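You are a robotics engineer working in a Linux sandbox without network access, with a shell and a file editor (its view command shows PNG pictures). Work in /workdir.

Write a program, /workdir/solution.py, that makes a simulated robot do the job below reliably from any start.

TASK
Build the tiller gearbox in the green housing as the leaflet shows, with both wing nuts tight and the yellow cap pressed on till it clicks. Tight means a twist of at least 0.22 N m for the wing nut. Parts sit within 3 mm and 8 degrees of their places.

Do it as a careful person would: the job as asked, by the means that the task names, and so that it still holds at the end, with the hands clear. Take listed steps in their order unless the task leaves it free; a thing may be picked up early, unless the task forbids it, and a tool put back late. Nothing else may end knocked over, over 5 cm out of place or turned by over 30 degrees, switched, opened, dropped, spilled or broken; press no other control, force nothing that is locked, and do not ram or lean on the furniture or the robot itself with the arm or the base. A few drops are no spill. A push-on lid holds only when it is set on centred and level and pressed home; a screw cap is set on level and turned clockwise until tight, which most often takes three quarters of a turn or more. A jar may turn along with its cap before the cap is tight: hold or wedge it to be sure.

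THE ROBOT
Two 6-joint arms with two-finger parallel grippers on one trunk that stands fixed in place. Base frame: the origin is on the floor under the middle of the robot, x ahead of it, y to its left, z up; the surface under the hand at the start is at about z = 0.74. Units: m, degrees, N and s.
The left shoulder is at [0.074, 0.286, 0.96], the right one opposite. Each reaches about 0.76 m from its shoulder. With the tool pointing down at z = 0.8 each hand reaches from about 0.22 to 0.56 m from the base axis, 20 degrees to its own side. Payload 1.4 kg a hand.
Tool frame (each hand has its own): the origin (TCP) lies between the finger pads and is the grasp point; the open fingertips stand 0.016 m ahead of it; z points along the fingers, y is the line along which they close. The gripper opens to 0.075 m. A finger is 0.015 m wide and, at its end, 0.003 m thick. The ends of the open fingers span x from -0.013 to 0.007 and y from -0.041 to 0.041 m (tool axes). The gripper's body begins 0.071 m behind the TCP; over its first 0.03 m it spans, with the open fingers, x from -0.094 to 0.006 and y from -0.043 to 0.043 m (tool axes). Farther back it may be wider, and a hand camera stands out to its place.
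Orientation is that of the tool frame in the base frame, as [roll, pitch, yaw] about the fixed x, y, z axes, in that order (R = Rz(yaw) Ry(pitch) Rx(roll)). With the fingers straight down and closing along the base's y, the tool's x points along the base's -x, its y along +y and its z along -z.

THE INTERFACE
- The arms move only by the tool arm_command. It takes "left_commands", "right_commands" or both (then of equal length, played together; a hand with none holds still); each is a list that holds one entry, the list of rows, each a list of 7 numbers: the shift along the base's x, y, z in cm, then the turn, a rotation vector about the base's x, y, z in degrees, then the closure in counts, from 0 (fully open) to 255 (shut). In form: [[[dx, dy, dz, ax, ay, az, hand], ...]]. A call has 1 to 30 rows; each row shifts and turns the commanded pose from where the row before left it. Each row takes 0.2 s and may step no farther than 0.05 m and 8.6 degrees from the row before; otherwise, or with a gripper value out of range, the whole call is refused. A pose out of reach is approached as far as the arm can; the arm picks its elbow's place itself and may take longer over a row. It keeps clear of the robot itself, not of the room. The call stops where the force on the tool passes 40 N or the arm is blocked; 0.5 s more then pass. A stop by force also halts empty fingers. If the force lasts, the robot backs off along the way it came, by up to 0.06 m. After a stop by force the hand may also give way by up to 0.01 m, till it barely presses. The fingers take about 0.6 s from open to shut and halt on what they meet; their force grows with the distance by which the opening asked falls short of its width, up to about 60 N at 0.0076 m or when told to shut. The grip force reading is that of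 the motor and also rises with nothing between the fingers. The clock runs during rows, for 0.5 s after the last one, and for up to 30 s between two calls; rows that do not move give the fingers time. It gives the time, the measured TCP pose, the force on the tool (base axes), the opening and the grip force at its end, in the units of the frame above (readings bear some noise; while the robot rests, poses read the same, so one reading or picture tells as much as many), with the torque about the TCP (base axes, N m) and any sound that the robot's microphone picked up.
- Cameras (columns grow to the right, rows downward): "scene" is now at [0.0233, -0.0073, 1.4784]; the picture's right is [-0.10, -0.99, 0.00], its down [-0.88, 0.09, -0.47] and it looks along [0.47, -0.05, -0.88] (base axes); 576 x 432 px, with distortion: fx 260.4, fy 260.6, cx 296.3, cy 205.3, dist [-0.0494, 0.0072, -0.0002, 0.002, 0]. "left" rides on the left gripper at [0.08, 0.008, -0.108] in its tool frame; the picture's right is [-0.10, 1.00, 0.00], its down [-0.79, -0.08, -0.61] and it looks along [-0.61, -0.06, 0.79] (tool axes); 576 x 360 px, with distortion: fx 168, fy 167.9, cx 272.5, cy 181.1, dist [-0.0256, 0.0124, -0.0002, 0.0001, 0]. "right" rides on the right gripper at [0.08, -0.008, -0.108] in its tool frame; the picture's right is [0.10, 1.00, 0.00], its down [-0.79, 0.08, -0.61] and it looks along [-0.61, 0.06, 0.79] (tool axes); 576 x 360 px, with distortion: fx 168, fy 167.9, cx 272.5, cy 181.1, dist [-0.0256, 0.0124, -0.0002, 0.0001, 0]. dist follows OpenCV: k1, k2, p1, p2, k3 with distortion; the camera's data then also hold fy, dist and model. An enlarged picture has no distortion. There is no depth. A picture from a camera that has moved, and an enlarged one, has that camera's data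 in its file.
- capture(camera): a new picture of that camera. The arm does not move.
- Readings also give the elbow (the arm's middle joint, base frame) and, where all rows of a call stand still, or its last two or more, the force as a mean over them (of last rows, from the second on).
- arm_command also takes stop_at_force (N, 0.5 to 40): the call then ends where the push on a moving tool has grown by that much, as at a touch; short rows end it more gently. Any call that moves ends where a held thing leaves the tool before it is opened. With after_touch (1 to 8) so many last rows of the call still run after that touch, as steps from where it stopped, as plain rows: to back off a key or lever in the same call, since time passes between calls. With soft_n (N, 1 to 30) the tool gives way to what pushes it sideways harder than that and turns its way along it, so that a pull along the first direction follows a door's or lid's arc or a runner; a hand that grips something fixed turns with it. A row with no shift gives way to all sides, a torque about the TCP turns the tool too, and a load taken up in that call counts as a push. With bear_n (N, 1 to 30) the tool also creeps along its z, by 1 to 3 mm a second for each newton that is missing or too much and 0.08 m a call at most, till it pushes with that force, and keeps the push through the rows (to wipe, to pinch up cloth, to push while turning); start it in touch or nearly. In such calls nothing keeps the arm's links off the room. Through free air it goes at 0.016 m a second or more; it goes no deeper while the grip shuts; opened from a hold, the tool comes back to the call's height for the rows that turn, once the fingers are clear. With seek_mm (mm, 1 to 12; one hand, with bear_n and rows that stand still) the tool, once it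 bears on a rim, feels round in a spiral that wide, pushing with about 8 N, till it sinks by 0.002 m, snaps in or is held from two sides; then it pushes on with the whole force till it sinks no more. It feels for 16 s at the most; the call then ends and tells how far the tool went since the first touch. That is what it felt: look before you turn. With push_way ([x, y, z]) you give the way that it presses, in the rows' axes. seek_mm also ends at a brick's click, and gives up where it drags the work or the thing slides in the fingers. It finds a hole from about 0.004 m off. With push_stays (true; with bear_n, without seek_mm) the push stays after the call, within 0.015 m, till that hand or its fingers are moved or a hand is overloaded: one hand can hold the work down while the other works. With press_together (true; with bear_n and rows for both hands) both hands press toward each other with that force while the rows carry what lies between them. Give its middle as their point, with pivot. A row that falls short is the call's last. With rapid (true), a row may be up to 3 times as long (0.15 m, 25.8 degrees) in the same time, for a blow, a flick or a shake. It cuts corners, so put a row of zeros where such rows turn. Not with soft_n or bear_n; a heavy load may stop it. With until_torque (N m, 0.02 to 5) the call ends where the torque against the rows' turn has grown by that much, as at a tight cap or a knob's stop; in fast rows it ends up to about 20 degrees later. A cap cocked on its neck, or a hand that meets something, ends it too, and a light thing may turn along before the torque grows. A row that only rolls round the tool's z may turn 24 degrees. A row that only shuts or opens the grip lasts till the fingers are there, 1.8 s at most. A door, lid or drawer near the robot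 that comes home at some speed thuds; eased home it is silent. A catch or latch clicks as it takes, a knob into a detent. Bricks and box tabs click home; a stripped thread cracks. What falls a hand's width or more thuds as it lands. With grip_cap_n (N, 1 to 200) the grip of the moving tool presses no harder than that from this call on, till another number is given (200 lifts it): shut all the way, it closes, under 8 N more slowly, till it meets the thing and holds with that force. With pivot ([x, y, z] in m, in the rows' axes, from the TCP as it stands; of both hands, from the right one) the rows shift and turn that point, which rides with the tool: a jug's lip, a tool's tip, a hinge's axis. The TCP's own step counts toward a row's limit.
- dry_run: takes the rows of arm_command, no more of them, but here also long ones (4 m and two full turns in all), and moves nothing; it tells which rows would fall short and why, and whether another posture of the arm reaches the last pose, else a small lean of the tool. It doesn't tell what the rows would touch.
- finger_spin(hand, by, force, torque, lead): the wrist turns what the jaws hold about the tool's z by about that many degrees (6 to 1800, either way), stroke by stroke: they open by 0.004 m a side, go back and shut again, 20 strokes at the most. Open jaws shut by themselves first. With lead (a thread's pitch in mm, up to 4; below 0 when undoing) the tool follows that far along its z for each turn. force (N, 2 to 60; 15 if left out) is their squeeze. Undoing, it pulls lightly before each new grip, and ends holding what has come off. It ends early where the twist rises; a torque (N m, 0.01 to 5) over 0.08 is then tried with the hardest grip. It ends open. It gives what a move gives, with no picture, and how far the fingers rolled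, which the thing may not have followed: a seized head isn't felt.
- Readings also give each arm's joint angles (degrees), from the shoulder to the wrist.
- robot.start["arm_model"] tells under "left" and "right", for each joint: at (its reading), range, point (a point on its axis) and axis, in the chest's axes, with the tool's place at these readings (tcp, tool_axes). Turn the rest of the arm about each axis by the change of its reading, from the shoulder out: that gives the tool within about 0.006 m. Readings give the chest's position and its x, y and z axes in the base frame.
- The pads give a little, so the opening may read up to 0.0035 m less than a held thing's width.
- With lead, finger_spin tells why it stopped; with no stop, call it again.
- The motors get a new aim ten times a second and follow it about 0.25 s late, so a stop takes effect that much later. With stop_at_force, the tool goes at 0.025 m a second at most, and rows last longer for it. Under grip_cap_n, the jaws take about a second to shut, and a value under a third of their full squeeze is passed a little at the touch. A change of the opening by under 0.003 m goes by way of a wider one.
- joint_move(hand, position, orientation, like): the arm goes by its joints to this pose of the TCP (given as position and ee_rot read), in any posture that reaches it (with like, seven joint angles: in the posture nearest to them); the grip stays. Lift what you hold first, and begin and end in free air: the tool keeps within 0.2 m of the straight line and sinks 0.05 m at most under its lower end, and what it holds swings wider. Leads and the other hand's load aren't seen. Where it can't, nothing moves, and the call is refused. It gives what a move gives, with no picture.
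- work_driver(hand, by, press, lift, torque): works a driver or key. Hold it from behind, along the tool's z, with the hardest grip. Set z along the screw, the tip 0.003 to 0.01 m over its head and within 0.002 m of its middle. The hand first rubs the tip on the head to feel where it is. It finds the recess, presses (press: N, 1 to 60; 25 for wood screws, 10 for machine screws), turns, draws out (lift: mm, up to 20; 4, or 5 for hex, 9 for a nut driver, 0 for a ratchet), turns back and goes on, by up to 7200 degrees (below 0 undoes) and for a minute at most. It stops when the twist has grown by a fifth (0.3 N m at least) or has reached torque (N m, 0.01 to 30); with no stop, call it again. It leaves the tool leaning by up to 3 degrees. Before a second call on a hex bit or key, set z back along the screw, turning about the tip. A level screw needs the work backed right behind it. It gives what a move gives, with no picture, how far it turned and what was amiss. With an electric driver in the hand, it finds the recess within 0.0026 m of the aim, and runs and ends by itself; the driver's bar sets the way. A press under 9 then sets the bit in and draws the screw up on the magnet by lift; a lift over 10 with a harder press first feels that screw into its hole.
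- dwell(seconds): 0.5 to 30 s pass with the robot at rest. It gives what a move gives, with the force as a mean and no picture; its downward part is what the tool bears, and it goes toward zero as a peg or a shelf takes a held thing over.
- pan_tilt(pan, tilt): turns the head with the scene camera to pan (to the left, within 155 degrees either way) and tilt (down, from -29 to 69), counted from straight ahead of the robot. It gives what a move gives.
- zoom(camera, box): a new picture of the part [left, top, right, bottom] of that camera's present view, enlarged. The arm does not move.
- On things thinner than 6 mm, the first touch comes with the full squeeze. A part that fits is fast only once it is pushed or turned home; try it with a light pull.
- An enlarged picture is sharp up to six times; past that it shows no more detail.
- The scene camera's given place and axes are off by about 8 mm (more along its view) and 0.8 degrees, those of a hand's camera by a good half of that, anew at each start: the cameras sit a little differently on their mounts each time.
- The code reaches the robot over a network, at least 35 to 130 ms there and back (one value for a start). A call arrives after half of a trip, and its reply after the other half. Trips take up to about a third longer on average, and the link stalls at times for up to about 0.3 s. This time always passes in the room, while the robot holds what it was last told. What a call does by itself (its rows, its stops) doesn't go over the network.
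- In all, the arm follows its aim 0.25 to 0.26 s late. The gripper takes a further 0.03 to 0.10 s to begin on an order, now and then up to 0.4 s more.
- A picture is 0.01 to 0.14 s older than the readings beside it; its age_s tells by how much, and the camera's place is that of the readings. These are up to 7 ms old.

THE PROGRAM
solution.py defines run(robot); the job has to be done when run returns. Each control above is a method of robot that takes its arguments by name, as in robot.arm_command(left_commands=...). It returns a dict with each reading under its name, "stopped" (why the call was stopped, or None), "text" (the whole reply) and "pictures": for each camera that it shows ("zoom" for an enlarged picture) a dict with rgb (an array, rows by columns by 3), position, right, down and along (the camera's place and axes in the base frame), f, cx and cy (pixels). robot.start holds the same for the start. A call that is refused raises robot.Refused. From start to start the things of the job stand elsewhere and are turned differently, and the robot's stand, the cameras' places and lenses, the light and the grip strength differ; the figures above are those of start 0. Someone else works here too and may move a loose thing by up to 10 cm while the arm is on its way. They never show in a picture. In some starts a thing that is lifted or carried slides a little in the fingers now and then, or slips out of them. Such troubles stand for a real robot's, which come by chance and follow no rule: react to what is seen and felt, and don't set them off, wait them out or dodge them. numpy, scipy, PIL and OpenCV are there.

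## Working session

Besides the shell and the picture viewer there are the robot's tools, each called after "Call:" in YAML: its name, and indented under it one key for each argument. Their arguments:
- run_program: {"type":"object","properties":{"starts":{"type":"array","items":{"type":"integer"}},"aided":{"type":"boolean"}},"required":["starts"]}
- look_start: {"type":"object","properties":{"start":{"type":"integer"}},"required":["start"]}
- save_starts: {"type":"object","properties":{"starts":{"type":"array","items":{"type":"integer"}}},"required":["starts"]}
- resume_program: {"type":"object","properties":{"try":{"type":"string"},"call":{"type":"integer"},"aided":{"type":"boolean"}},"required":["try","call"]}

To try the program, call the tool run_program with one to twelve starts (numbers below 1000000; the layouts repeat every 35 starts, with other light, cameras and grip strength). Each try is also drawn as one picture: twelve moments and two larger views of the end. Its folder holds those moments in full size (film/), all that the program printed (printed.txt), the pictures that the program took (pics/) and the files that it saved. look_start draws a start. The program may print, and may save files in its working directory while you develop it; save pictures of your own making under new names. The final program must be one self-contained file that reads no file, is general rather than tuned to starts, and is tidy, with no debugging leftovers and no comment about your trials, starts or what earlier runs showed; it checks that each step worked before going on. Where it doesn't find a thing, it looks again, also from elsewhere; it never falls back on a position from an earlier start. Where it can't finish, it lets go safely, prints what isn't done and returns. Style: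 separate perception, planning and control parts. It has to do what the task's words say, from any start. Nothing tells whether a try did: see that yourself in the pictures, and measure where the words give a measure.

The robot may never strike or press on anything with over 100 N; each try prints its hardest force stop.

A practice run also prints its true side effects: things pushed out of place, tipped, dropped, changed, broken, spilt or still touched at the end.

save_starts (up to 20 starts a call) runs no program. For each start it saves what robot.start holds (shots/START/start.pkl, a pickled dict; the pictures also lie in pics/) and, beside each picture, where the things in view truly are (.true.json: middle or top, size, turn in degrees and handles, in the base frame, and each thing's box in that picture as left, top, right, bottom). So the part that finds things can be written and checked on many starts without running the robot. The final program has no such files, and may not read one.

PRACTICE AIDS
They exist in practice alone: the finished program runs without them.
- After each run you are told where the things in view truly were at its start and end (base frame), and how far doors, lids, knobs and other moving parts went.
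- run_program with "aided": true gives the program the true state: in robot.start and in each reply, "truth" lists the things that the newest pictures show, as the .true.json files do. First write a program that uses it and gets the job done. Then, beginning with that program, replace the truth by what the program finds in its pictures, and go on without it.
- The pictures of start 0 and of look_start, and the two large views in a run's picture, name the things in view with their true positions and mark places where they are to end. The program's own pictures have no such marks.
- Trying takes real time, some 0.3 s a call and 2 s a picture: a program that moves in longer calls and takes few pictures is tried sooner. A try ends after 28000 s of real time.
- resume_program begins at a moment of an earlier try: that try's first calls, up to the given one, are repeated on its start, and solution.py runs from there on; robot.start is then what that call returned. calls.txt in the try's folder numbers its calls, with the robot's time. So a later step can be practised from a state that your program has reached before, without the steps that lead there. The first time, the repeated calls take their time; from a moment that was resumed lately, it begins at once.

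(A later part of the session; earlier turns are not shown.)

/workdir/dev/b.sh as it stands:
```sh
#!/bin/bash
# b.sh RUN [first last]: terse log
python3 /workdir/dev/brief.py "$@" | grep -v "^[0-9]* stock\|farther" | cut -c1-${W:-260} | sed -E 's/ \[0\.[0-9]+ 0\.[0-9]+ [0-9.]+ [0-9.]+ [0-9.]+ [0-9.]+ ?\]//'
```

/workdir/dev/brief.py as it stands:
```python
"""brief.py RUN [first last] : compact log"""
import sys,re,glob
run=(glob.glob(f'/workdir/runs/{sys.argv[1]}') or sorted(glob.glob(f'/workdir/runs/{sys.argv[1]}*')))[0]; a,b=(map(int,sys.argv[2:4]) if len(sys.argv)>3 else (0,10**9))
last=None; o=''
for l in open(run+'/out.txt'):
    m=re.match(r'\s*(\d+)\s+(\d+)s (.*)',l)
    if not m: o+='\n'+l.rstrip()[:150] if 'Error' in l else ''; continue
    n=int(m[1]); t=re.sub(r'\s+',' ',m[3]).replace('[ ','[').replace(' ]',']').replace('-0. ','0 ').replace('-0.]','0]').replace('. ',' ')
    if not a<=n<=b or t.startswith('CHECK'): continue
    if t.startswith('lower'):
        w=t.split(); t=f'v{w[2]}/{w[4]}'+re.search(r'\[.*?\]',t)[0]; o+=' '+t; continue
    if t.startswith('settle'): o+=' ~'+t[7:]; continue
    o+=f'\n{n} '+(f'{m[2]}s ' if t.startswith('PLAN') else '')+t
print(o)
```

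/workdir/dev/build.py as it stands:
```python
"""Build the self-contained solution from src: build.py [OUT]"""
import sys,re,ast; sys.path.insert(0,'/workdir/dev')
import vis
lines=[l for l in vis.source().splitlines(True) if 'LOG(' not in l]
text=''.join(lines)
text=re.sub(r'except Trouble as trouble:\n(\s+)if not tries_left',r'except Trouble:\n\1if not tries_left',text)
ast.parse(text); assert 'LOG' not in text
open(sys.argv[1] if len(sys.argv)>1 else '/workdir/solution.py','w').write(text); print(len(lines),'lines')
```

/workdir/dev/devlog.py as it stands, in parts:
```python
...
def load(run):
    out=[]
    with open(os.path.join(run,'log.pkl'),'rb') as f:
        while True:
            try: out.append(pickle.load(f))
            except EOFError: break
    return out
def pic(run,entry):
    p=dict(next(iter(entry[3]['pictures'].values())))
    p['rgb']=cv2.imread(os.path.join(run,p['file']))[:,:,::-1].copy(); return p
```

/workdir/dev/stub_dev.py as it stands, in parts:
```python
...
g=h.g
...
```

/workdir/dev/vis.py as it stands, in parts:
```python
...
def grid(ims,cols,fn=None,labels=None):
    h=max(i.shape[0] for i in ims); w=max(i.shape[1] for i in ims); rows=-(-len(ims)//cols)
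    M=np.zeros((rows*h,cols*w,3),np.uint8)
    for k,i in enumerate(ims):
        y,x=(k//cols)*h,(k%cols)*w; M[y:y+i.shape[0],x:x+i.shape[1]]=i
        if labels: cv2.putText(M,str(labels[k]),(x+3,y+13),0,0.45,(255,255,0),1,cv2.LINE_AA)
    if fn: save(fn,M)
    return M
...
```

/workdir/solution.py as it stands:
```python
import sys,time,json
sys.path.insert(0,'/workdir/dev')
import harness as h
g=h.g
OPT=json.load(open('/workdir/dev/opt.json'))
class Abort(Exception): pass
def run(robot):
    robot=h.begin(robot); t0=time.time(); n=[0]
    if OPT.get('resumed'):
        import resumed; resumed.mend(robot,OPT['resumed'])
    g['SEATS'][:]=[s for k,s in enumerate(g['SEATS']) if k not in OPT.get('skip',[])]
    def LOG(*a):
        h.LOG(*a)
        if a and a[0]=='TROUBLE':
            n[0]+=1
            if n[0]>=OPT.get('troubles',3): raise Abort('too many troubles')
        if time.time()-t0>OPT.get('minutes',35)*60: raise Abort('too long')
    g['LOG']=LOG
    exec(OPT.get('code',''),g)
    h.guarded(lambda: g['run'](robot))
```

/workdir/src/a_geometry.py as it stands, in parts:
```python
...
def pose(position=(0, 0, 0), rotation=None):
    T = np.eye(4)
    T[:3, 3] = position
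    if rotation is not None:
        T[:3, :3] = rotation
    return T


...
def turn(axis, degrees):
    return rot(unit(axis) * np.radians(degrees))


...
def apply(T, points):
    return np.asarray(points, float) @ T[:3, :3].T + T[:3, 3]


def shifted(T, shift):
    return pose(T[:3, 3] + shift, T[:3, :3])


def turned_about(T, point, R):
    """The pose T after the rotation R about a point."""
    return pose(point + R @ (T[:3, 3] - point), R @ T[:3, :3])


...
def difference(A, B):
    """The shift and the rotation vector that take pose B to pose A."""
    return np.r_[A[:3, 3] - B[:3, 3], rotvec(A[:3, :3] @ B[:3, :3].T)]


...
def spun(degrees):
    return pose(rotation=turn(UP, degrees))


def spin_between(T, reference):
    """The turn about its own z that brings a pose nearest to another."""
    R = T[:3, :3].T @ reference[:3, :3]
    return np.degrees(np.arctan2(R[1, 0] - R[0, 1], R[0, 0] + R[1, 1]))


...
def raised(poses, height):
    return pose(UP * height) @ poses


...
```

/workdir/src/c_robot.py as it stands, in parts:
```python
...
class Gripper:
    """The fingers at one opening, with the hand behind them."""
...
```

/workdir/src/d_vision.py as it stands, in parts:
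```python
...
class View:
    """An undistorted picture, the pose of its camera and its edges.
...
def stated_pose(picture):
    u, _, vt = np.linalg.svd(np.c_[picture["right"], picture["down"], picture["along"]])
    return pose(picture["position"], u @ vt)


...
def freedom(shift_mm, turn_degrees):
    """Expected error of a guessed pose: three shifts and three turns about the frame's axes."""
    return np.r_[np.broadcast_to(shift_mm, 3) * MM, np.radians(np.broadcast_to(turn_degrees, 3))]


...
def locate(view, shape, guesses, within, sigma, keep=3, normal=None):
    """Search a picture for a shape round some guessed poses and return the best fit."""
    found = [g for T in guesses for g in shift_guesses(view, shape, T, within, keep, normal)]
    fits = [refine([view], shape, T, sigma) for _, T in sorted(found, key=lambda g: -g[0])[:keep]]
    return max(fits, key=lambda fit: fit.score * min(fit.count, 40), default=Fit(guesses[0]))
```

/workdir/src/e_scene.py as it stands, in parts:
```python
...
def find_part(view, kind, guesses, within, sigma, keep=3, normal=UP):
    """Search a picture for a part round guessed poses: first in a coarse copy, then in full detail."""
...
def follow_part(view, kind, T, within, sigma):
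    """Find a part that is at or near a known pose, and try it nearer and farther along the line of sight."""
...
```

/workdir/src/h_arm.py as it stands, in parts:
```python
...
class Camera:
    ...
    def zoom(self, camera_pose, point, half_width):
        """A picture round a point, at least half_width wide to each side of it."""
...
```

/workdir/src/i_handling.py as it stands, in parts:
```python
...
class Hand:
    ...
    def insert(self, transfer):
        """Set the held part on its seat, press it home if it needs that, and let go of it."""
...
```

```bash
cd /workdir; W=200 dev/b.sh 062_start91 | grep "PLAN\|gripped" | cut -c1-160; cat > dev/t35.py <<'EOF'
import harness as h, time
from harness import g
globals().update({k:v for k,v in g.items() if not k.startswith('__')})
from devlog import load,pic
run='/workdir/runs/059_start68'; L={e[0]:e for e in load(run)}
def read(n):
    while 'left_position' not in L[n][3]: n-=1
    r=L[n][3]; return pose(r['left_position'],Rotation.from_euler('xyz',r['left_ee_rot'],degrees=True).as_matrix())
def view(n):
    p=dict(pic(run,L[n]),wood=None); m=inv(read(n))@stated_pose(p); v=View(p,m); v.blockers=[(Gripper(0.0276),np.eye(4))]; return v
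H=pose((0.37,-0.065,TABLE_Z),turn(UP,-90)); G=inv(read(269))@raised(H@SEATS[9].T,0.046)
G=shifted(G,HOLDS[COVER][0].pad-apply(G,HOLDS[COVER][0].at))
sigma=freedom((3,1,3),(2,6,6))
f=locate(view(269),COVER.shape,[G@spun(a) for a in (-4,-2,0,2,4)],0.02,freedom(8,5),keep=5); print(f.score); held=f.T
for n in (292,348):
    v=view(n); t=time.time(); fit=follow_part(v,COVER,held,0.006,sigma)
    step=min(np.degrees(5*MM/COVER.shape.reach),10)
    guesses=[turned_about(held,HOLDS[COVER][0].pad,turn([0,1,0],k*step)) for k in range(-5,6)]+[held@spun(k*step) for k in range(-6,7)]
    w=find_part(v,COVER,guesses,0.012,sigma,normal=None)
    print(n,step,'%.2f %.2f'%(fit.score,w.score),spin_between(w.T,held),(difference(w.T,held)*[1e3,1e3,1e3,57,57,57]).round(1),time.time()-t)
EOF
python3 dev/t35.py
```

```text
30 39s PLAN cap right cost 40.6 cap [0.773 -0.433 0.746] lean 63 [0.723 -0.433 0.74]
36 53s PLAN cap right cost 53.9 cap [0.773 -0.433 0.746] lean 61 [0.723 -0.433 0.74]
64 93s PLAN cap right cost 19.0 cap [0.744 -0.431 0.745] lean 53 [0.695 -0.439 0.74]
93 136s PLAN cap right cost 8.6 cap [0.702 -0.436 0.745] lean 41 [0.655 -0.419 0.74]
118 171s PLAN cap right cost 6.2 cap [0.665 -0.424 0.746] lean 40 
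122 gripped 32.2 of 34.0
0.6369439874572864
292 2.6643871531991143 0.27 0.63 -9.375501962621819 [ 3.7  0.5  0.  -0.3  4.2 -9.3] 0.26017332077026367
348 2.6643871531991143 0.27 0.63 -9.432513030409169 [ 3.6  0.8  0.2 -0.4  4.1 -9.4] 0.25658202171325684
```

```bash
cd /workdir; python3 dev/build.py; python3 dev/lint.py solution.py; wc solution.py; cp solution.py keep/solution_063.py; rm -rf keep/src_063; cp -r src keep/src_063; head -30 solution.py; grep -n -i "LOG\|debug\|trial\|start [0-9]\|open(" solution.py | head; ls runs/044_start20 | head; sed -n 30,34p runs/044_start20/calls.txt | cut -c1-300; ls runs/044_start20/pics | sed -n 60,64p; df -h /workdir | tail -1
```

```text
2592 lines
unused local edges eye
unused local rate row
undefined set()
longest line 154
  2592  17706 139291 solution.py
"""Assemble the tiller gearbox with a two-armed robot.

The program has five parts: geometry, the shapes of the things, perception, planning and control.
Lengths are in metres and poses are 4 x 4 matrices, unless a name says otherwise.
"""
import contextlib
import functools
import itertools

import cv2
import numpy as np
from scipy import ndimage
from scipy.spatial import ConvexHull
from scipy.spatial.transform import Rotation


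class Trouble(Exception):
    """A step did not go as planned; the message says how."""


class Lost(Trouble):
    """A part is not where it was thought to be."""


class Short(Trouble):
    """The arm has stopped short of a pose, as it does close to the robot's own body."""


# ======================================================================================
# Geometry
692:            patches = cv2.morphologyEx(self.paint(colour), cv2.MORPH_CLOSE, np.ones((3, 3)))
854:    """The logarithms of red and of green over blue."""
855:    return np.log((rgb[..., :2] + 4.0) / (rgb[..., 2:] + 4.0))
calls.txt
film
film.png
pics
printed.txt
solution.py
30 14.9 s zoom
31 26.4 s arm_command
32 26.5 s zoom
33 30.1 s arm_command
34 30.2 s zoom
037_zoom.png
040_zoom.json
040_zoom.png
042_zoom.json
042_zoom.png
/dev/vda        252G  5.3G   76G   7% /
```

```bash
cd /workdir; cmp solution.py keep/solution_063.py && echo same; ls runs | tail -4
```

```text
same
060_start90
060_start91
061_start91
062_start91
```

Call:
run_program:
  starts: [200,201,202,203]

```text
start 200: the program ran to its end; ended at 911 s after 533 calls; force stops 0; side effects: none; picture: runs/063_start200/film.png
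truly, at the start (base frame, m): flanged bush middle [0.383, 0.0, 0.751], turned 140.0 degrees; flanged bush middle [0.463, -0.059, 0.751], turned -14.0 degrees; flanged bush middle [0.274, -0.049, 0.751], turned -177.0 degrees; input pinion middle [0.692, -0.31, 0.78], turned -44.0 degrees; double gear middle [0.572, 0.065, 0.772], turned -54.0 degrees; output gear middle [0.555, -0.055, 0.784], turned -22.0 degrees; dowel pin middle [0.605, -0.138, 0.752], turned -59.0 degrees; dowel pin middle [0.34, -0.018, 0.752], turned 16.0 degrees; red housing gasket middle [0.35, 0.38, 0.758], turned -90.0 degrees; gear cover middle [0.588, 0.399, 0.761], turned -97.0 degrees; wing nut middle [0.279, -0.244, 0.749], turned 50.0 degrees; wing nut middle [0.495, 0.232, 0.749], turned 3.0 degrees; yellow blanking cap middle [0.359, 0.125, 0.745], turned -23.0 degrees
truly, at the end (base frame, m): flanged bush middle [0.47, 0.089, 0.765], turned -179.0 degrees; flanged bush middle [0.47, 0.042, 0.765], turned -162.0 degrees; flanged bush middle [0.47, 0.13, 0.765], turned 105.0 degrees; input pinion middle [0.47, 0.131, 0.797], turned -31.0 degrees; double gear middle [0.469, 0.089, 0.789], turned -30.0 degrees; output gear middle [0.47, 0.043, 0.801], turned 8.0 degrees; dowel pin middle [0.415, 0.08, 0.786], turned -81.0 degrees; dowel pin middle [0.525, 0.08, 0.786], turned 130.0 degrees; red housing gasket middle [0.47, 0.08, 0.785], turned 90.0 degrees; gear cover middle [0.47, 0.08, 0.807], turned -90.0 degrees; wing nut middle [0.47, -0.016, 0.818], turned 65.0 degrees; wing nut middle [0.47, 0.176, 0.818], turned 67.0 degrees; yellow blanking cap middle [0.47, 0.088, 0.825], turned 8.0 degrees
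At the middle bush: the bush is not where it was seen.
The gearbox is built.

start 201: the program ran to its end; ended at 930 s after 525 calls; force stops 0; side effects: none; picture: runs/063_start201/film.png
truly, at the start (base frame, m): flanged bush middle [0.306, -0.272, 0.76], turned -71.0 degrees; flanged bush middle [0.558, -0.243, 0.751], turned 123.0 degrees; flanged bush middle [0.408, -0.313, 0.76], turned -63.0 degrees; input pinion middle [0.464, -0.053, 0.78], turned -124.0 degrees; double gear middle [0.443, -0.156, 0.769], turned -68.0 degrees; output gear middle [0.644, -0.295, 0.784], turned 36.0 degrees; dowel pin middle [0.421, -0.231, 0.761], turned -84.0 degrees; dowel pin middle [0.259, -0.058, 0.752], turned -74.0 degrees; red housing gasket middle [0.25, 0.28, 0.758], turned -90.0 degrees; gear cover middle [0.436, 0.396, 0.761], turned -60.0 degrees; wing nut middle [0.306, -0.166, 0.749], turned 16.0 degrees; wing nut middle [0.204, -0.012, 0.749], turned 69.0 degrees; yellow blanking cap middle [0.324, -0.343, 0.754], turned 46.0 degrees; gearbox leaflet middle [0.677, 0.007, 0.873], turned -91.0 degrees
truly, at the end (base frame, m): flanged bush middle [0.371, -0.057, 0.765], turned 4.0 degrees; flanged bush middle [0.37, -0.011, 0.765], turned 11.0 degrees; input pinion middle [0.37, 0.031, 0.797], turned 105.0 degrees; double gear middle [0.371, -0.011, 0.789], turned 156.0 degrees; output gear middle [0.371, -0.057, 0.801], turned 27.0 degrees; dowel pin middle [0.315, -0.02, 0.786], turned -91.0 degrees; dowel pin middle [0.425, -0.02, 0.786], turned 175.0 degrees; red housing gasket middle [0.37, -0.02, 0.785], turned 90.0 degrees; gear cover middle [0.371, -0.02, 0.807], turned -90.0 degrees; wing nut middle [0.37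, 0.076, 0.818], turned 13.0 degrees; wing nut middle [0.37, -0.116, 0.818], turned -78.0 degrees; yellow blanking cap middle [0.371, -0.012, 0.825], turned -179.0 degrees
At the right wing nut: the arm fell short of a pose.
At the right wing nut: the arm fell short of a pose.
At the cap: the cap is not where it was seen.
The gearbox is built.

start 202: the program ran to its end; ended at 864 s after 478 calls; force stops 0; side effects: none; picture: runs/063_start202/film.png
truly, at the start (base frame, m): flanged bush middle [0.277, 0.104, 0.751], turned -30.0 degrees; flanged bush middle [0.595, -0.241, 0.751], turned -90.0 degrees; flanged bush middle [0.317, -0.089, 0.76], turned -13.0 degrees; input pinion middle [0.313, -0.326, 0.789], turned -19.0 degrees; double gear middle [0.553, 0.046, 0.772], turned -34.0 degrees; output gear middle [0.392, -0.165, 0.793], turned -20.0 degrees; dowel pin middle [0.583, -0.347, 0.752], turned -10.0 degrees; dowel pin middle [0.299, -0.181, 0.761], turned 57.0 degrees; red housing gasket middle [0.3, 0.38, 0.758], turned -90.0 degrees; gear cover middle [0.513, 0.451, 0.761], turned -162.0 degrees; wing nut middle [0.244, -0.125, 0.749], turned -179.0 degrees; wing nut middle [0.538, 0.229, 0.749], turned -16.0 degrees; yellow blanking cap middle [0.411, 0.235, 0.745], turned -18.0 degrees
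truly, at the end (base frame, m): flanged bush middle [0.42, 0.131, 0.765], turned -167.0 degrees; flanged bush middle [0.42, 0.042, 0.765], turned -135.0 degrees; flanged bush middle [0.42, 0.089, 0.765], turned -45.0 degrees; input pinion middle [0.42, 0.131, 0.797], turned -45.0 degrees; double gear middle [0.42, 0.089, 0.789], turned -132.0 degrees; output gear middle [0.42, 0.042, 0.801], turned -150.0 degrees; dowel pin middle [0.365, 0.08, 0.786], turned -4.0 degrees; dowel pin middle [0.475, 0.08, 0.786], turned 117.0 degrees; red housing gasket middle [0.421, 0.08, 0.785], turned 90.0 degrees; gear cover middle [0.42, 0.081, 0.807], turned -90.0 degrees; wing nut middle [0.42, -0.016, 0.818], turned -166.0 degrees; wing nut middle [0.42, 0.176, 0.818], turned 55.0 degrees; yellow blanking cap middle [0.42, 0.089, 0.825], turned 11.0 degrees
At the output bush: the bush is not where it was seen.
The gearbox is built.

start 203: the program ran to its end; ended at 909 s after 505 calls; force stops 0; side effects: none; picture: runs/063_start203/film.png
truly, at the start (base frame, m): flanged bush middle [0.334, -0.37, 0.76], turned -40.0 degrees; flanged bush middle [0.454, -0.306, 0.76], turned -180.0 degrees; flanged bush middle [0.282, -0.333, 0.751], turned 12.0 degrees; input pinion middle [0.347, 0.096, 0.78], turned -49.0 degrees; double gear middle [0.589, -0.054, 0.772], turned 133.0 degrees; output gear middle [0.427, -0.085, 0.792], turned 164.0 degrees; dowel pin middle [0.272, -0.285, 0.752], turned 87.0 degrees; dowel pin middle [0.481, -0.202, 0.761], turned 48.0 degrees; red housing gasket middle [0.35, 0.33, 0.758], turned -90.0 degrees; gear cover middle [0.533, 0.343, 0.761], turned 69.0 degrees; wing nut middle [0.556, 0.172, 0.749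], turned -69.0 degrees; wing nut middle [0.351, -0.082, 0.749], turned -54.0 degrees; yellow blanking cap middle [0.673, -0.265, 0.745], turned 137.0 degrees
truly, at the end (base frame, m): flanged bush middle [0.47, 0.038, 0.765], turned -71.0 degrees; flanged bush middle [0.47, 0.08, 0.765], turned -91.0 degrees; flanged bush middle [0.469, -0.008, 0.765], turned -92.0 degrees; input pinion middle [0.47, 0.08, 0.797], turned 0.0 degrees; double gear middle [0.47, 0.038, 0.789], turned 174.0 degrees; output gear middle [0.469, -0.008, 0.801], turned -174.0 degrees; dowel pin middle [0.415, 0.03, 0.786], turned -41.0 degrees; dowel pin middle [0.525, 0.03, 0.786], turned -36.0 degrees; red housing gasket middle [0.47, 0.03, 0.785], turned -90.0 degrees; gear cover middle [0.47, 0.03, 0.807], turned -90.0 degrees; wing nut middle [0.47, -0.066, 0.818], turned 76.0 degrees; wing nut middle [0.47, 0.126, 0.818], turned 28.0 degrees; yellow blanking cap middle [0.47, 0.038, 0.825], turned -148.0 degrees
At the input bush: the bush is not where it was seen.
The gearbox is built.
```

Call:
run_program:
  starts: [204,205,206,207,208,209,210,211]

```text
start 204: the simulator could not run this start; take another

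start 205: the program ran to its end; ended at 961 s after 510 calls; force stops 0; side effects: none; picture: runs/064_start205/film.png
truly, at the start (base frame, m): flanged bush middle [0.492, -0.206, 0.76], turned 161.0 degrees; flanged bush middle [0.236, 0.027, 0.751], turned 90.0 degrees; flanged bush middle [0.292, 0.041, 0.751], turned -176.0 degrees; input pinion middle [0.441, -0.205, 0.789], turned 29.0 degrees; double gear middle [0.398, -0.286, 0.781], turned 92.0 degrees; output gear middle [0.532, -0.308, 0.793], turned 123.0 degrees; dowel pin middle [0.64, -0.349, 0.752], turned 88.0 degrees; dowel pin middle [0.272, -0.272, 0.761], turned 130.0 degrees; red housing gasket middle [0.3, 0.33, 0.758], turned -90.0 degrees; gear cover middle [0.565, 0.392, 0.761], turned 167.0 degrees; wing nut middle [0.295, 0.134, 0.749], turned -134.0 degrees; wing nut middle [0.529, 0.013, 0.749], turned 99.0 degrees; yellow blanking cap middle [0.594, -0.163, 0.745], turned -5.0 degrees
truly, at the end (base frame, m): flanged bush middle [0.42, -0.009, 0.765], turned -137.0 degrees; flanged bush middle [0.421, 0.038, 0.765], turned 167.0 degrees; flanged bush middle [0.42, 0.08, 0.765], turned 104.0 degrees; input pinion middle [0.421, 0.08, 0.797], turned 0.0 degrees; double gear middle [0.421, 0.038, 0.789], turned -114.0 degrees; output gear middle [0.42, -0.009, 0.801], turned -35.0 degrees; dowel pin middle [0.365, 0.03, 0.786], turned -169.0 degrees; dowel pin middle [0.475, 0.03, 0.786], turned 49.0 degrees; red housing gasket middle [0.42, 0.03, 0.785], turned 90.0 degrees; gear cover middle [0.42, 0.03, 0.807], turned -90.0 degrees; wing nut middle [0.42, 0.126, 0.818], turned -149.0 degrees; wing nut middle [0.42, -0.066, 0.818], turned 116.0 degrees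; yellow blanking cap middle [0.42, 0.038, 0.825], turned 158.0 degrees
At the middle bush: the bush is not where it was seen.
At the cover: the hand's camera does not find the housing.
The gearbox is built.

start 206: the program ran to its end; ended at 989 s after 500 calls; force stops 0; side effects: none; picture: runs/064_start206/film.png
truly, at the start (base frame, m): flanged bush middle [0.263, 0.124, 0.751], turned -8.0 degrees; flanged bush middle [0.438, 0.027, 0.759], turned 129.0 degrees; flanged bush middle [0.481, -0.08, 0.751], turned -134.0 degrees; input pinion middle [0.193, -0.138, 0.78], turned 180.0 degrees; double gear middle [0.4, -0.292, 0.781], turned -95.0 degrees; output gear middle [0.574, -0.342, 0.784], turned 81.0 degrees; dowel pin middle [0.29, -0.209, 0.761], turned 99.0 degrees; dowel pin middle [0.565, -0.251, 0.752], turned -16.0 degrees; red housing gasket middle [0.25, 0.28, 0.758], turned -90.0 degrees; gear cover middle [0.442, 0.258, 0.761], turned 110.0 degrees; wing nut middle [0.267, -0.033, 0.749], turned 116.0 degrees; wing nut middle [0.246, -0.167, 0.749], turned -41.0 degrees; yellow blanking cap middle [0.532, -0.143, 0.745], turned -127.0 degrees; gearbox leaflet middle [0.691, 0.03, 0.873], turned -96.0 degrees
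truly, at the end (base frame, m): flanged bush middle [0.37, -0.011, 0.765], turned -178.0 degrees; flanged bush middle [0.37, 0.03, 0.765], turned 70.0 degrees; flanged bush middle [0.37, -0.058, 0.765], turned 155.0 degrees; input pinion middle [0.37, 0.03, 0.797], turned -29.0 degrees; double gear middle [0.371, -0.011, 0.789], turned -150.0 degrees; output gear middle [0.37, -0.058, 0.801], turned -32.0 degrees; dowel pin middle [0.425, -0.02, 0.786], turned 31.0 degrees; dowel pin middle [0.315, -0.02, 0.786], turned 13.0 degrees; red housing gasket middle [0.371, -0.02, 0.785], turned 90.0 degrees; gear cover middle [0.37, -0.019, 0.807], turned -90.0 degrees; wing nut middle [0.37, 0.076, 0.818], turned -152.0 degrees; wing nut middle [0.37, -0.116, 0.818], turned -93.0 degrees; yellow blanking cap middle [0.37, -0.011, 0.825], turned -19.0 degrees
At the right wing nut: the fingers missed the wing nut.
At the cap: the cap is not where it was seen.
The gearbox is built.

start 207: the simulator could not run this start; take another

start 208: the program ran to its end; ended at 884 s after 448 calls; force stops 0; side effects: none; picture: runs/064_start208/film.png
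truly, at the start (base frame, m): flanged bush middle [0.428, -0.4, 0.76], turned -89.0 degrees; flanged bush middle [0.294, -0.436, 0.76], turned 38.0 degrees; flanged bush middle [0.446, -0.313, 0.76], turned 65.0 degrees; input pinion middle [0.549, -0.078, 0.78], turned -53.0 degrees; double gear middle [0.314, -0.183, 0.784], turned 35.0 degrees; output gear middle [0.462, -0.123, 0.774], turned 63.0 degrees; dowel pin middle [0.543, -0.196, 0.752], turned -7.0 degrees; dowel pin middle [0.258, 0.003, 0.752], turned 65.0 degrees; red housing gasket middle [0.25, 0.23, 0.758], turned -90.0 degrees; gear cover middle [0.449, 0.148, 0.761], turned -13.0 degrees; wing nut middle [0.208, -0.168, 0.749], turned 150.0 degrees; wing nut middle [0.197, -0.115, 0.749], turned -170.0 degrees; yellow blanking cap middle [0.47, -0.471, 0.754], turned 137.0 degrees
truly, at the end (base frame, m): flanged bush middle [0.371, -0.02, 0.765], turned -169.0 degrees; flanged bush middle [0.37, -0.062, 0.765], turned 97.0 degrees; flanged bush middle [0.369, -0.108, 0.765], turned 90.0 degrees; input pinion middle [0.37, -0.019, 0.797], turned -137.0 degrees; double gear middle [0.37, -0.062, 0.789], turned -24.0 degrees; output gear middle [0.369, -0.108, 0.801], turned 4.0 degrees; dowel pin middle [0.425, -0.07, 0.786], turned 16.0 degrees; dowel pin middle [0.315, -0.07, 0.786], turned -150.0 degrees; red housing gasket middle [0.37, -0.07, 0.785], turned 90.0 degrees; gear cover middle [0.37, -0.07, 0.807], turned -90.0 degrees; wing nut middle [0.37, 0.026, 0.818], turned 116.0 degrees; wing nut middle [0.37, -0.166, 0.818], turned 90.0 degrees; yellow blanking cap middle [0.37, -0.062, 0.825], turned 153.0 degrees
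The gearbox is built.

start 209: the program ran to its end; ended at 1346 s after 637 calls; force stops 0; side effects: none; picture: runs/064_start209/film.png
truly, at the start (base frame, m): flanged bush middle [0.317, -0.336, 0.751], turned -32.0 degrees; flanged bush middle [0.542, -0.22, 0.76], turned 6.0 degrees; flanged bush middle [0.369, 0.066, 0.751], turned 154.0 degrees; input pinion middle [0.552, -0.069, 0.788], turned 107.0 degrees; double gear middle [0.754, -0.338, 0.772], turned 152.0 degrees; output gear middle [0.464, -0.16, 0.793], turned -60.0 degrees; dowel pin middle [0.342, 0.014, 0.752], turned -131.0 degrees; dowel pin middle [0.659, -0.018, 0.752], turned -45.0 degrees; red housing gasket middle [0.4, 0.33, 0.758], turned -90.0 degrees; gear cover middle [0.58, 0.29, 0.761], turned -88.0 degrees; wing nut middle [0.439, 0.07, 0.749], turned 61.0 degrees; wing nut middle [0.385, 0.18, 0.749], turned 38.0 degrees; yellow blanking cap middle [0.438, -0.299, 0.754], turned 147.0 degrees
truly, at the end (base frame, m): flanged bush middle [0.519, 0.037, 0.765], turned -48.0 degrees; flanged bush middle [0.52, 0.08, 0.765], turned 152.0 degrees; input pinion middle [0.52, 0.08, 0.797], turned 91.0 degrees; double gear middle [0.52, 0.038, 0.789], turned 125.0 degrees; output gear middle [0.519, -0.009, 0.801], turned -129.0 degrees; dowel pin middle [0.575, 0.03, 0.786], turned -35.0 degrees; dowel pin middle [0.465, 0.03, 0.786], turned -67.0 degrees; red housing gasket middle [0.52, 0.03, 0.785], turned 90.0 degrees; gear cover middle [0.519, 0.03, 0.807], turned -90.0 degrees; wing nut middle [0.52, -0.066, 0.818], turned 47.0 degrees; wing nut middle [0.52, 0.126, 0.818], turned 26.0 degrees; yellow blanking cap middle [0.519, 0.038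, 0.825], turned -153.0 degrees
At the output bush: there is no clear way.
While getting clear: there is no clear way.
At the left wing nut: a pose is out of reach.
The gearbox is built.

start 210: the program ran to its end; ended at 1063 s after 524 calls; force stops 0; side effects: none; picture: runs/064_start210/film.png
truly, at the start (base frame, m): flanged bush middle [0.613, -0.437, 0.751], turned -56.0 degrees; flanged bush middle [0.377, -0.419, 0.76], turned -111.0 degrees; flanged bush middle [0.444, -0.296, 0.76], turned -59.0 degrees; input pinion middle [0.557, -0.013, 0.78], turned -153.0 degrees; double gear middle [0.497, -0.174, 0.772], turned 179.0 degrees; output gear middle [0.305, -0.421, 0.793], turned 76.0 degrees; dowel pin middle [0.317, -0.194, 0.752], turned 98.0 degrees; dowel pin middle [0.339, -0.307, 0.761], turned -165.0 degrees; red housing gasket middle [0.3, 0.23, 0.758], turned -90.0 degrees; gear cover middle [0.541, 0.228, 0.761], turned -177.0 degrees; wing nut middle [0.232, -0.143, 0.749], turned 73.0 degrees; wing nut middle [0.559, -0.254, 0.749], turned -111.0 degrees; yellow blanking cap middle [0.498, -0.052, 0.751], turned -104.0 degrees; gearbox leaflet middle [0.754, -0.179, 0.873], turned -92.0 degrees
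truly, at the end (base frame, m): flanged bush middle [0.42, -0.108, 0.765], turned -69.0 degrees; flanged bush middle [0.42, -0.062, 0.765], turned -26.0 degrees; flanged bush middle [0.42, -0.019, 0.765], turned -98.0 degrees; input pinion middle [0.42, -0.02, 0.797], turned 152.0 degrees; double gear middle [0.42, -0.062, 0.789], turned 40.0 degrees; output gear middle [0.421, -0.108, 0.801], turned 2.0 degrees; dowel pin middle [0.365, -0.07, 0.786], turned 81.0 degrees; dowel pin middle [0.475, -0.07, 0.786], turned 118.0 degrees; red housing gasket middle [0.42, -0.07, 0.785], turned 90.0 degrees; gear cover middle [0.42, -0.069, 0.807], turned -90.0 degrees; wing nut middle [0.42, 0.026, 0.818], turned -171.0 degrees; wing nut middle [0.42, -0.166, 0.818], turned 58.0 degrees; yellow blanking cap middle [0.42, -0.061, 0.825], turned -45.0 degrees
At the middle bush: the arm was stopped: stopped in row 9 (right hand): the held thing left the tool; the commanded pose is now the measured one.
The gearbox is built.

start 211: the program ran to its end; ended at 1085 s after 543 calls; force stops 0; side effects: none; picture: runs/064_start211/film.png
truly, at the start (base frame, m): flanged bush middle [0.552, -0.137, 0.76], turned -148.0 degrees; flanged bush middle [0.345, 0.089, 0.751], turned -139.0 degrees; flanged bush middle [0.604, 0.125, 0.751], turned 69.0 degrees; input pinion middle [0.284, -0.159, 0.78], turned -104.0 degrees; double gear middle [0.464, -0.061, 0.772], turned -137.0 degrees; output gear middle [0.442, -0.187, 0.793], turned 119.0 degrees; dowel pin middle [0.347, -0.2, 0.761], turned 57.0 degrees; dowel pin middle [0.451, -0.387, 0.752], turned 59.0 degrees; red housing gasket middle [0.35, 0.38, 0.758], turned -90.0 degrees; gear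 cover middle [0.573, 0.417, 0.761], turned 99.0 degrees; wing nut middle [0.358, -0.027, 0.749], turned 12.0 degrees; wing nut middle [0.619, -0.104, 0.749], turned 94.0 degrees; yellow blanking cap middle [0.365, -0.346, 0.746], turned 67.0 degrees
truly, at the end (base frame, m): flanged bush middle [0.47, 0.129, 0.765], turned 95.0 degrees; flanged bush middle [0.47, 0.042, 0.765], turned -35.0 degrees; input pinion middle [0.469, 0.129, 0.797], turned -75.0 degrees; double gear middle [0.47, 0.087, 0.789], turned 169.0 degrees; output gear middle [0.471, 0.042, 0.801], turned 56.0 degrees; dowel pin middle [0.525, 0.08, 0.786], turned 33.0 degrees; dowel pin middle [0.415, 0.08, 0.786], turned 119.0 degrees; red housing gasket middle [0.47, 0.08, 0.785], turned 90.0 degrees; gear cover middle [0.47, 0.08, 0.807], turned -90.0 degrees; wing nut middle [0.47, 0.176, 0.818], turned 24.0 degrees; wing nut middle [0.47, -0.016, 0.818], turned -90.0 degrees; yellow blanking cap middle [0.47, 0.088, 0.825], turned 114.0 degrees
At the cap: the cap does not click.
The gearbox is built.
```

View /workdir/runs/063_start201/film.png

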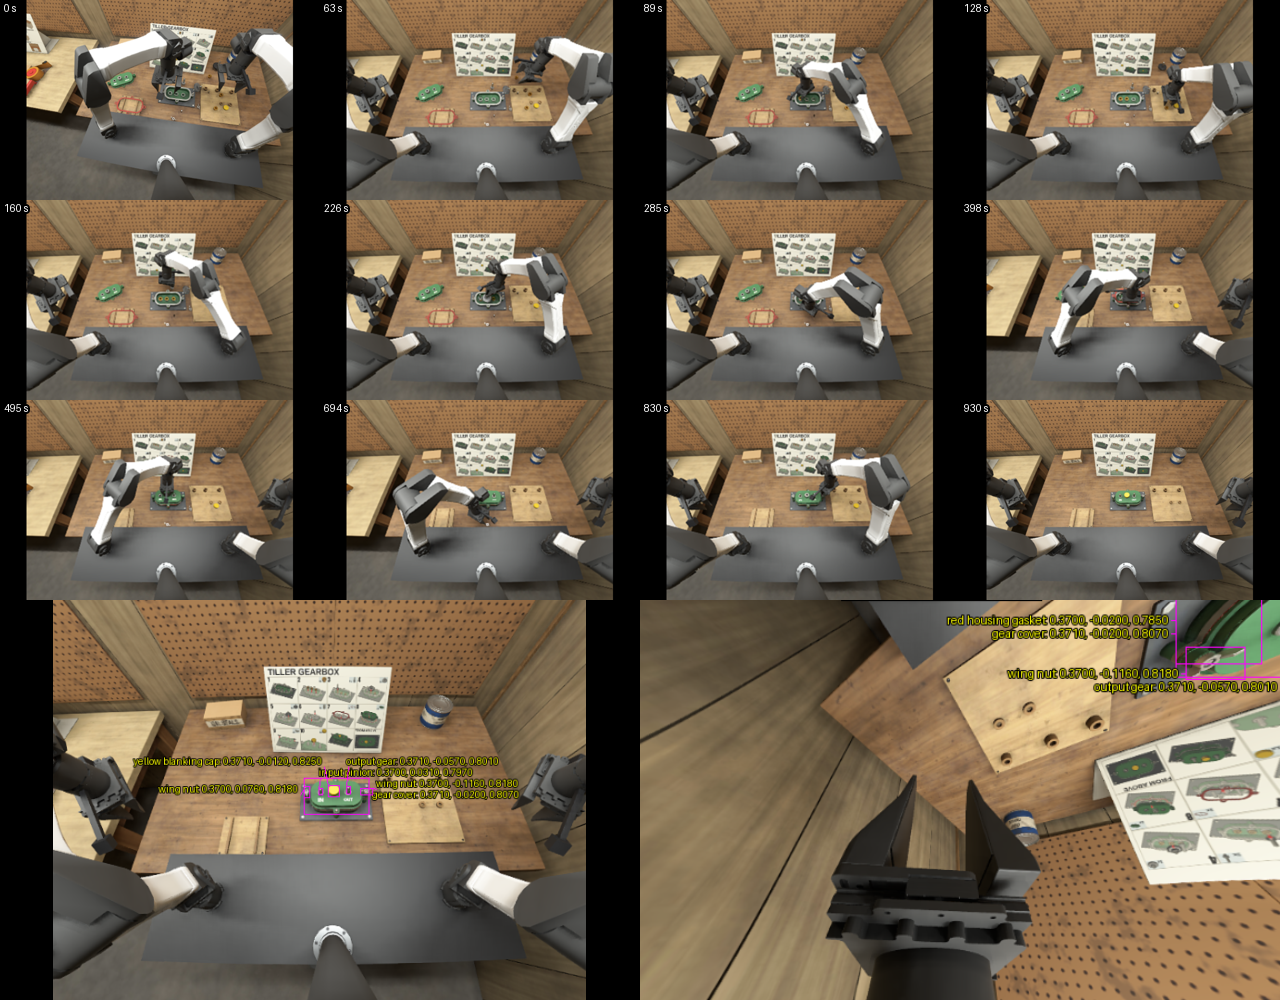

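```bash
cd /workdir; cmp solution.py keep/solution_063.py && echo same
ls runs | tail -12; for s in 204 207; do ls -la runs/064_start$s 2>&1 | head; tail -3 runs/064_start$s/calls.txt runs/064_start$s/printed.txt 2>&1; done; free -m; dmesg 2>/dev/null | tail -5; for r in 063_start201 064_start209 064_start211; do ls runs/$r/film | tr '\n' ' '; ls runs/$r/pics/*.png | wc -l; ls runs/$r/pics/*.png | tail -1; done; cat runs/064_start211/pics/$(ls runs/064_start211/pics | grep json | tail -1) | head -c 600
```

```text
same
063_start200
063_start201
063_start202
063_start203
064_start204
064_start205
064_start206
064_start207
064_start208
064_start209
064_start210
064_start211
total 156
drwxr-xr-x   4 agent agent   4096 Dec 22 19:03 .
drwxr-xr-x 112 agent agent   4096 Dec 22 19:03 ..
drwxr-xr-x   2 agent agent   4096 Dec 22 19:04 .link
drwxr-xr-x   2 agent agent   4096 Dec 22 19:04 pics
-rw-r--r--   1 agent agent      0 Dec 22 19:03 printed.txt
-rw-r--r--   1 agent agent 139291 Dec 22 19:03 solution.py
tail: option used in invalid context -- 3
total 156
drwxr-xr-x   4 agent agent   4096 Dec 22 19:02 .
drwxr-xr-x 112 agent agent   4096 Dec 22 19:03 ..
drwxr-xr-x   2 agent agent   4096 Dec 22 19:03 .link
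drwxr-xr-x   2 agent agent   4096 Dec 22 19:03 pics
-rw-r--r--   1 agent agent      0 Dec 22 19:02 printed.txt
-rw-r--r--   1 agent agent 139291 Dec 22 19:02 solution.py
tail: option used in invalid context -- 3
               total        used        free      shared  buff/cache   available
Mem:            3984         292        3762          13         107        3692
Swap:              0           0           0
00_0s.png 01_63s.png 02_89s.png 03_128s.png 04_160s.png 05_226s.png 06_285s.png 07_398s.png 08_495s.png 09_694s.png 10_830s.png 11_930s.png 220
runs/063_start201/pics/574_zoom.png
00_0s.png 01_33s.png 02_77s.png 03_120s.png 04_210s.png 05_328s.png 06_453s.png 07_629s.png 08_872s.png 09_1025s.png 10_1204s.png 11_1346s.png 230
runs/064_start209/pics/690_zoom.png
00_0s.png 01_46s.png 02_87s.png 03_118s.png 04_177s.png 05_252s.png 06_359s.png 07_498s.png 08_685s.png 09_804s.png 10_946s.png 11_1085s.png 195
runs/064_start211/pics/595_zoom.png
{"position": [0.444, 0.0172, 0.9756], "right": [-0.9369, 0.3481, 0.0353], "down": [0.2969, 0.738, 0.606], "along": [0.1848, 0.5782, -0.7947], "f": 710.6, "cx": 276.9, "cy": 294.0, "age_s": 0.021}
```

```bash
cd /workdir; cat > dev/t36.py <<'EOF'
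"""For each plain run: the hand picture of the housing with most brass before the gears, and the last picture."""
import sys,glob,json,cv2,numpy as np
sys.path.insert(0,'/workdir/dev'); import vis
H={'201':(0.37,-0.02),'209':(0.52,0.03),'211':(0.47,0.08)}
ims=[];lab=[];last=[]
for r in ('063_start201','064_start209','064_start211'):
    h=np.r_[H[r[-3:]],0.775]; best=[]
    fs=sorted(glob.glob(f'/workdir/runs/{r}/pics/*zoom.png'))
    for f in fs:
        c=json.load(open(f[:-3]+'json')); im=cv2.imread(f)[:,:,::-1]; n=[]
        for dy in (0.05,0.008,-0.038):
            d=h+[0,dy,0]-c['position']; w=d@c['along']; u=int(d@c['right']/w*c['f']+c['cx']); v=int(d@c['down']/w*c['f']+c['cy']); k=int(0.018/w*c['f'])
            p=im[max(v-k,0):max(v+k,0),max(u-k,0):max(u+k,0)].astype(float)
            n.append(((p[...,0]>2.6*p[...,2])&(p[...,0]>p[...,1])&(p[...,0]>70)).sum() if p.size and w>0 else 0)
        best.append((min(n),f))
    f=max(best)[1]; ims.append(cv2.imread(f)[:,:,::-1]); lab.append(r+f[-13:]); last.append(cv2.imread(fs[-1])[:,:,::-1])
vis.grid(ims+last,3,'/workdir/view/a.png',lab+['last']*3)
EOF
rm -f view/*; python3 dev/t36.py
```

```text
(no output)
```

View /workdir/view/a.png

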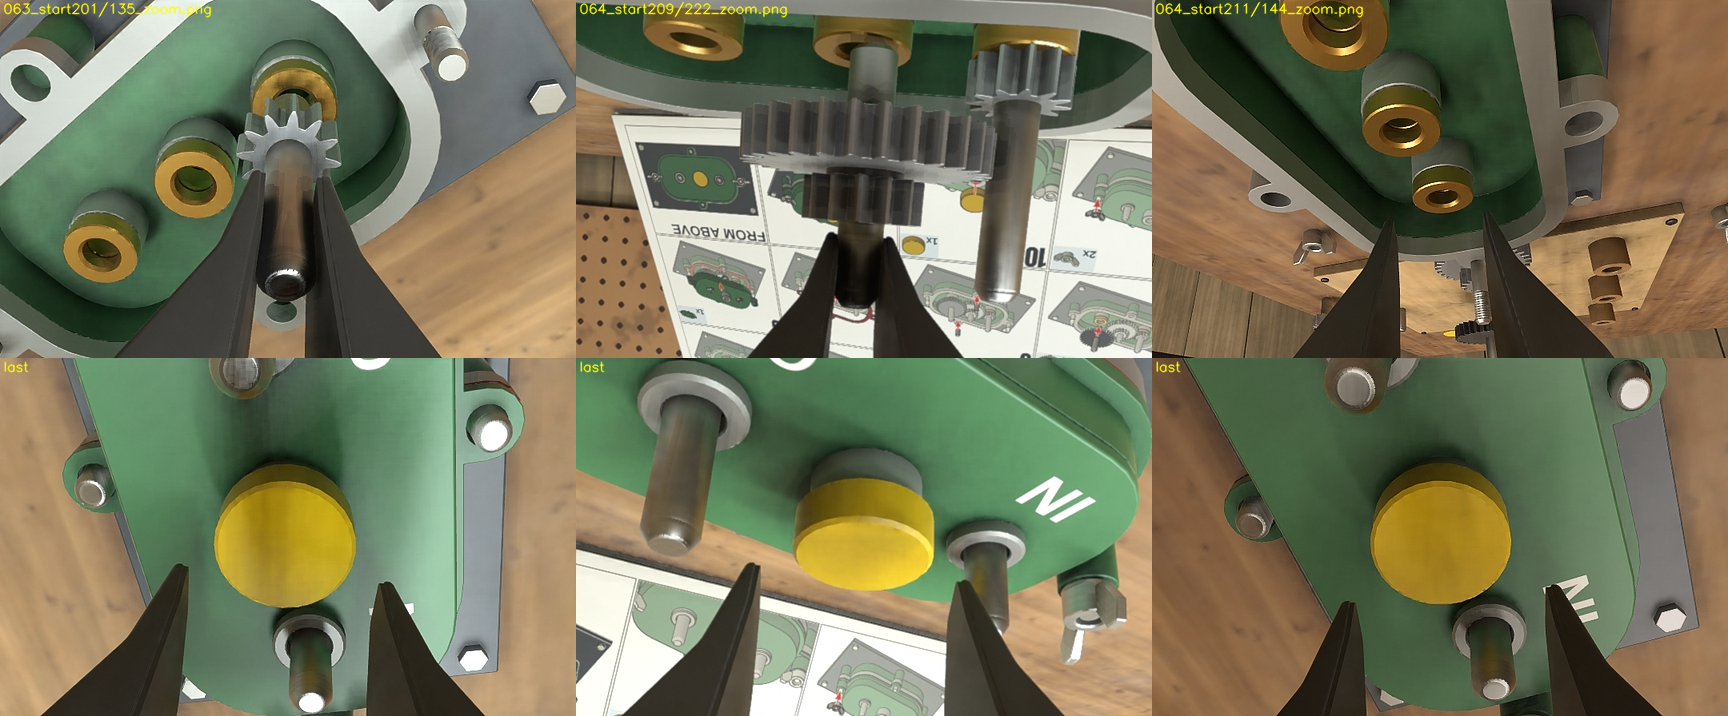

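```bash
cd /workdir; for s in 204 207; do ( timeout 200 python3 - <<EOF
import sys,resource,runpy
sys.path.insert(0,'/workdir/dev'); sys.argv=['t19','064_start$s']
runpy.run_path('/workdir/dev/t19.py',run_name='__main__')
print('peak MB',resource.getrusage(resource.RUSAGE_SELF).ru_maxrss//1024)
EOF
) 2>&1 | cut -c1-420 & done; wait
```

```text
064_start204 19s [0.368 0.036 0.74 ] spots [ 0.2  -0.06] [ 0.62 -0.21] [0.62 0.21] [0.19 0.28] [0.18 0.37] MISSED bush [0.198, -0.062, 0.751] 0 | doubtful ['bus47 [ 0.2  -0.06] t0', 'dow39 [ 0.63 -0.21] t4']
['gas76 [0.245 0.334 0.758] t0', 'cov75 [0.442 0.278 0.762] t0', 'dou61 [ 0.208 -0.267  0.773] t0', 'win60 [0.184 0.189 0.749] t0', 'bus72 [ 0.222 -0.404  0.751] t0', 'inp60 [0.497 0.101 0.781] t1', 'win62 [0.551 0.12  0.75 ] t1', 'bus61 [ 0.297 -0.127  0.76 ] t0', 'dow75 [ 0.379 -0.243  0.761] t0', 'out57 [ 0.419 -0.084  0.792] t0', 'dow73 [ 0.341 -0.204  0.761] t0', 'cap69 [ 0.543 -0.354  0.746] t0']
peak MB 653
064_start207 53s [0.464 0.074 0.74 ] spots [0.79 0.38] [ 0.68 -0.04] [0.69 0.05] [0.76 0.35] [ 0.66 -0.05] MISSED input pinion [0.6, 0.056, 0.752] 99 FALSE bush [ 0.711 -0.267  0.751] 0.67 tilt 1 | doubtful ['inp40 [0.56 0.05] t86', 'inp39 [0.56 0.05] t84', 'inp38 [0.59 0.05] t97', 'inp38 [0.6  0.05] t93', 'inp37 [0.67 0.03] t95', 'inp37 [0.67 0.03] t95', 'inp35 [0.6  0.05] t93', 'inp34 [ 0.67 -0.04] t90']
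['gas77 [0.347 0.375 0.758] t0', 'cov79 [0.523 0.425 0.762] t0', 'win65 [0.302 0.211 0.75 ] t0', 'out63 [ 0.315 -0.33   0.794] t0', 'win64 [0.588 0.217 0.75 ] t1', 'bus67 [ 0.352 -0.213  0.76 ] t1', 'dou59 [ 0.444 -0.177  0.782] t0', 'dow77 [ 0.584 -0.02   0.752] t1', 'dow69 [ 0.454 -0.267  0.761] t1', 'bus67 [ 0.711 -0.267  0.751] t1', 'bus66 [ 0.519 -0.393  0.751] t1', 'cap72 [ 0.313 -0.023  0.746] t0']
peak MB 861
```

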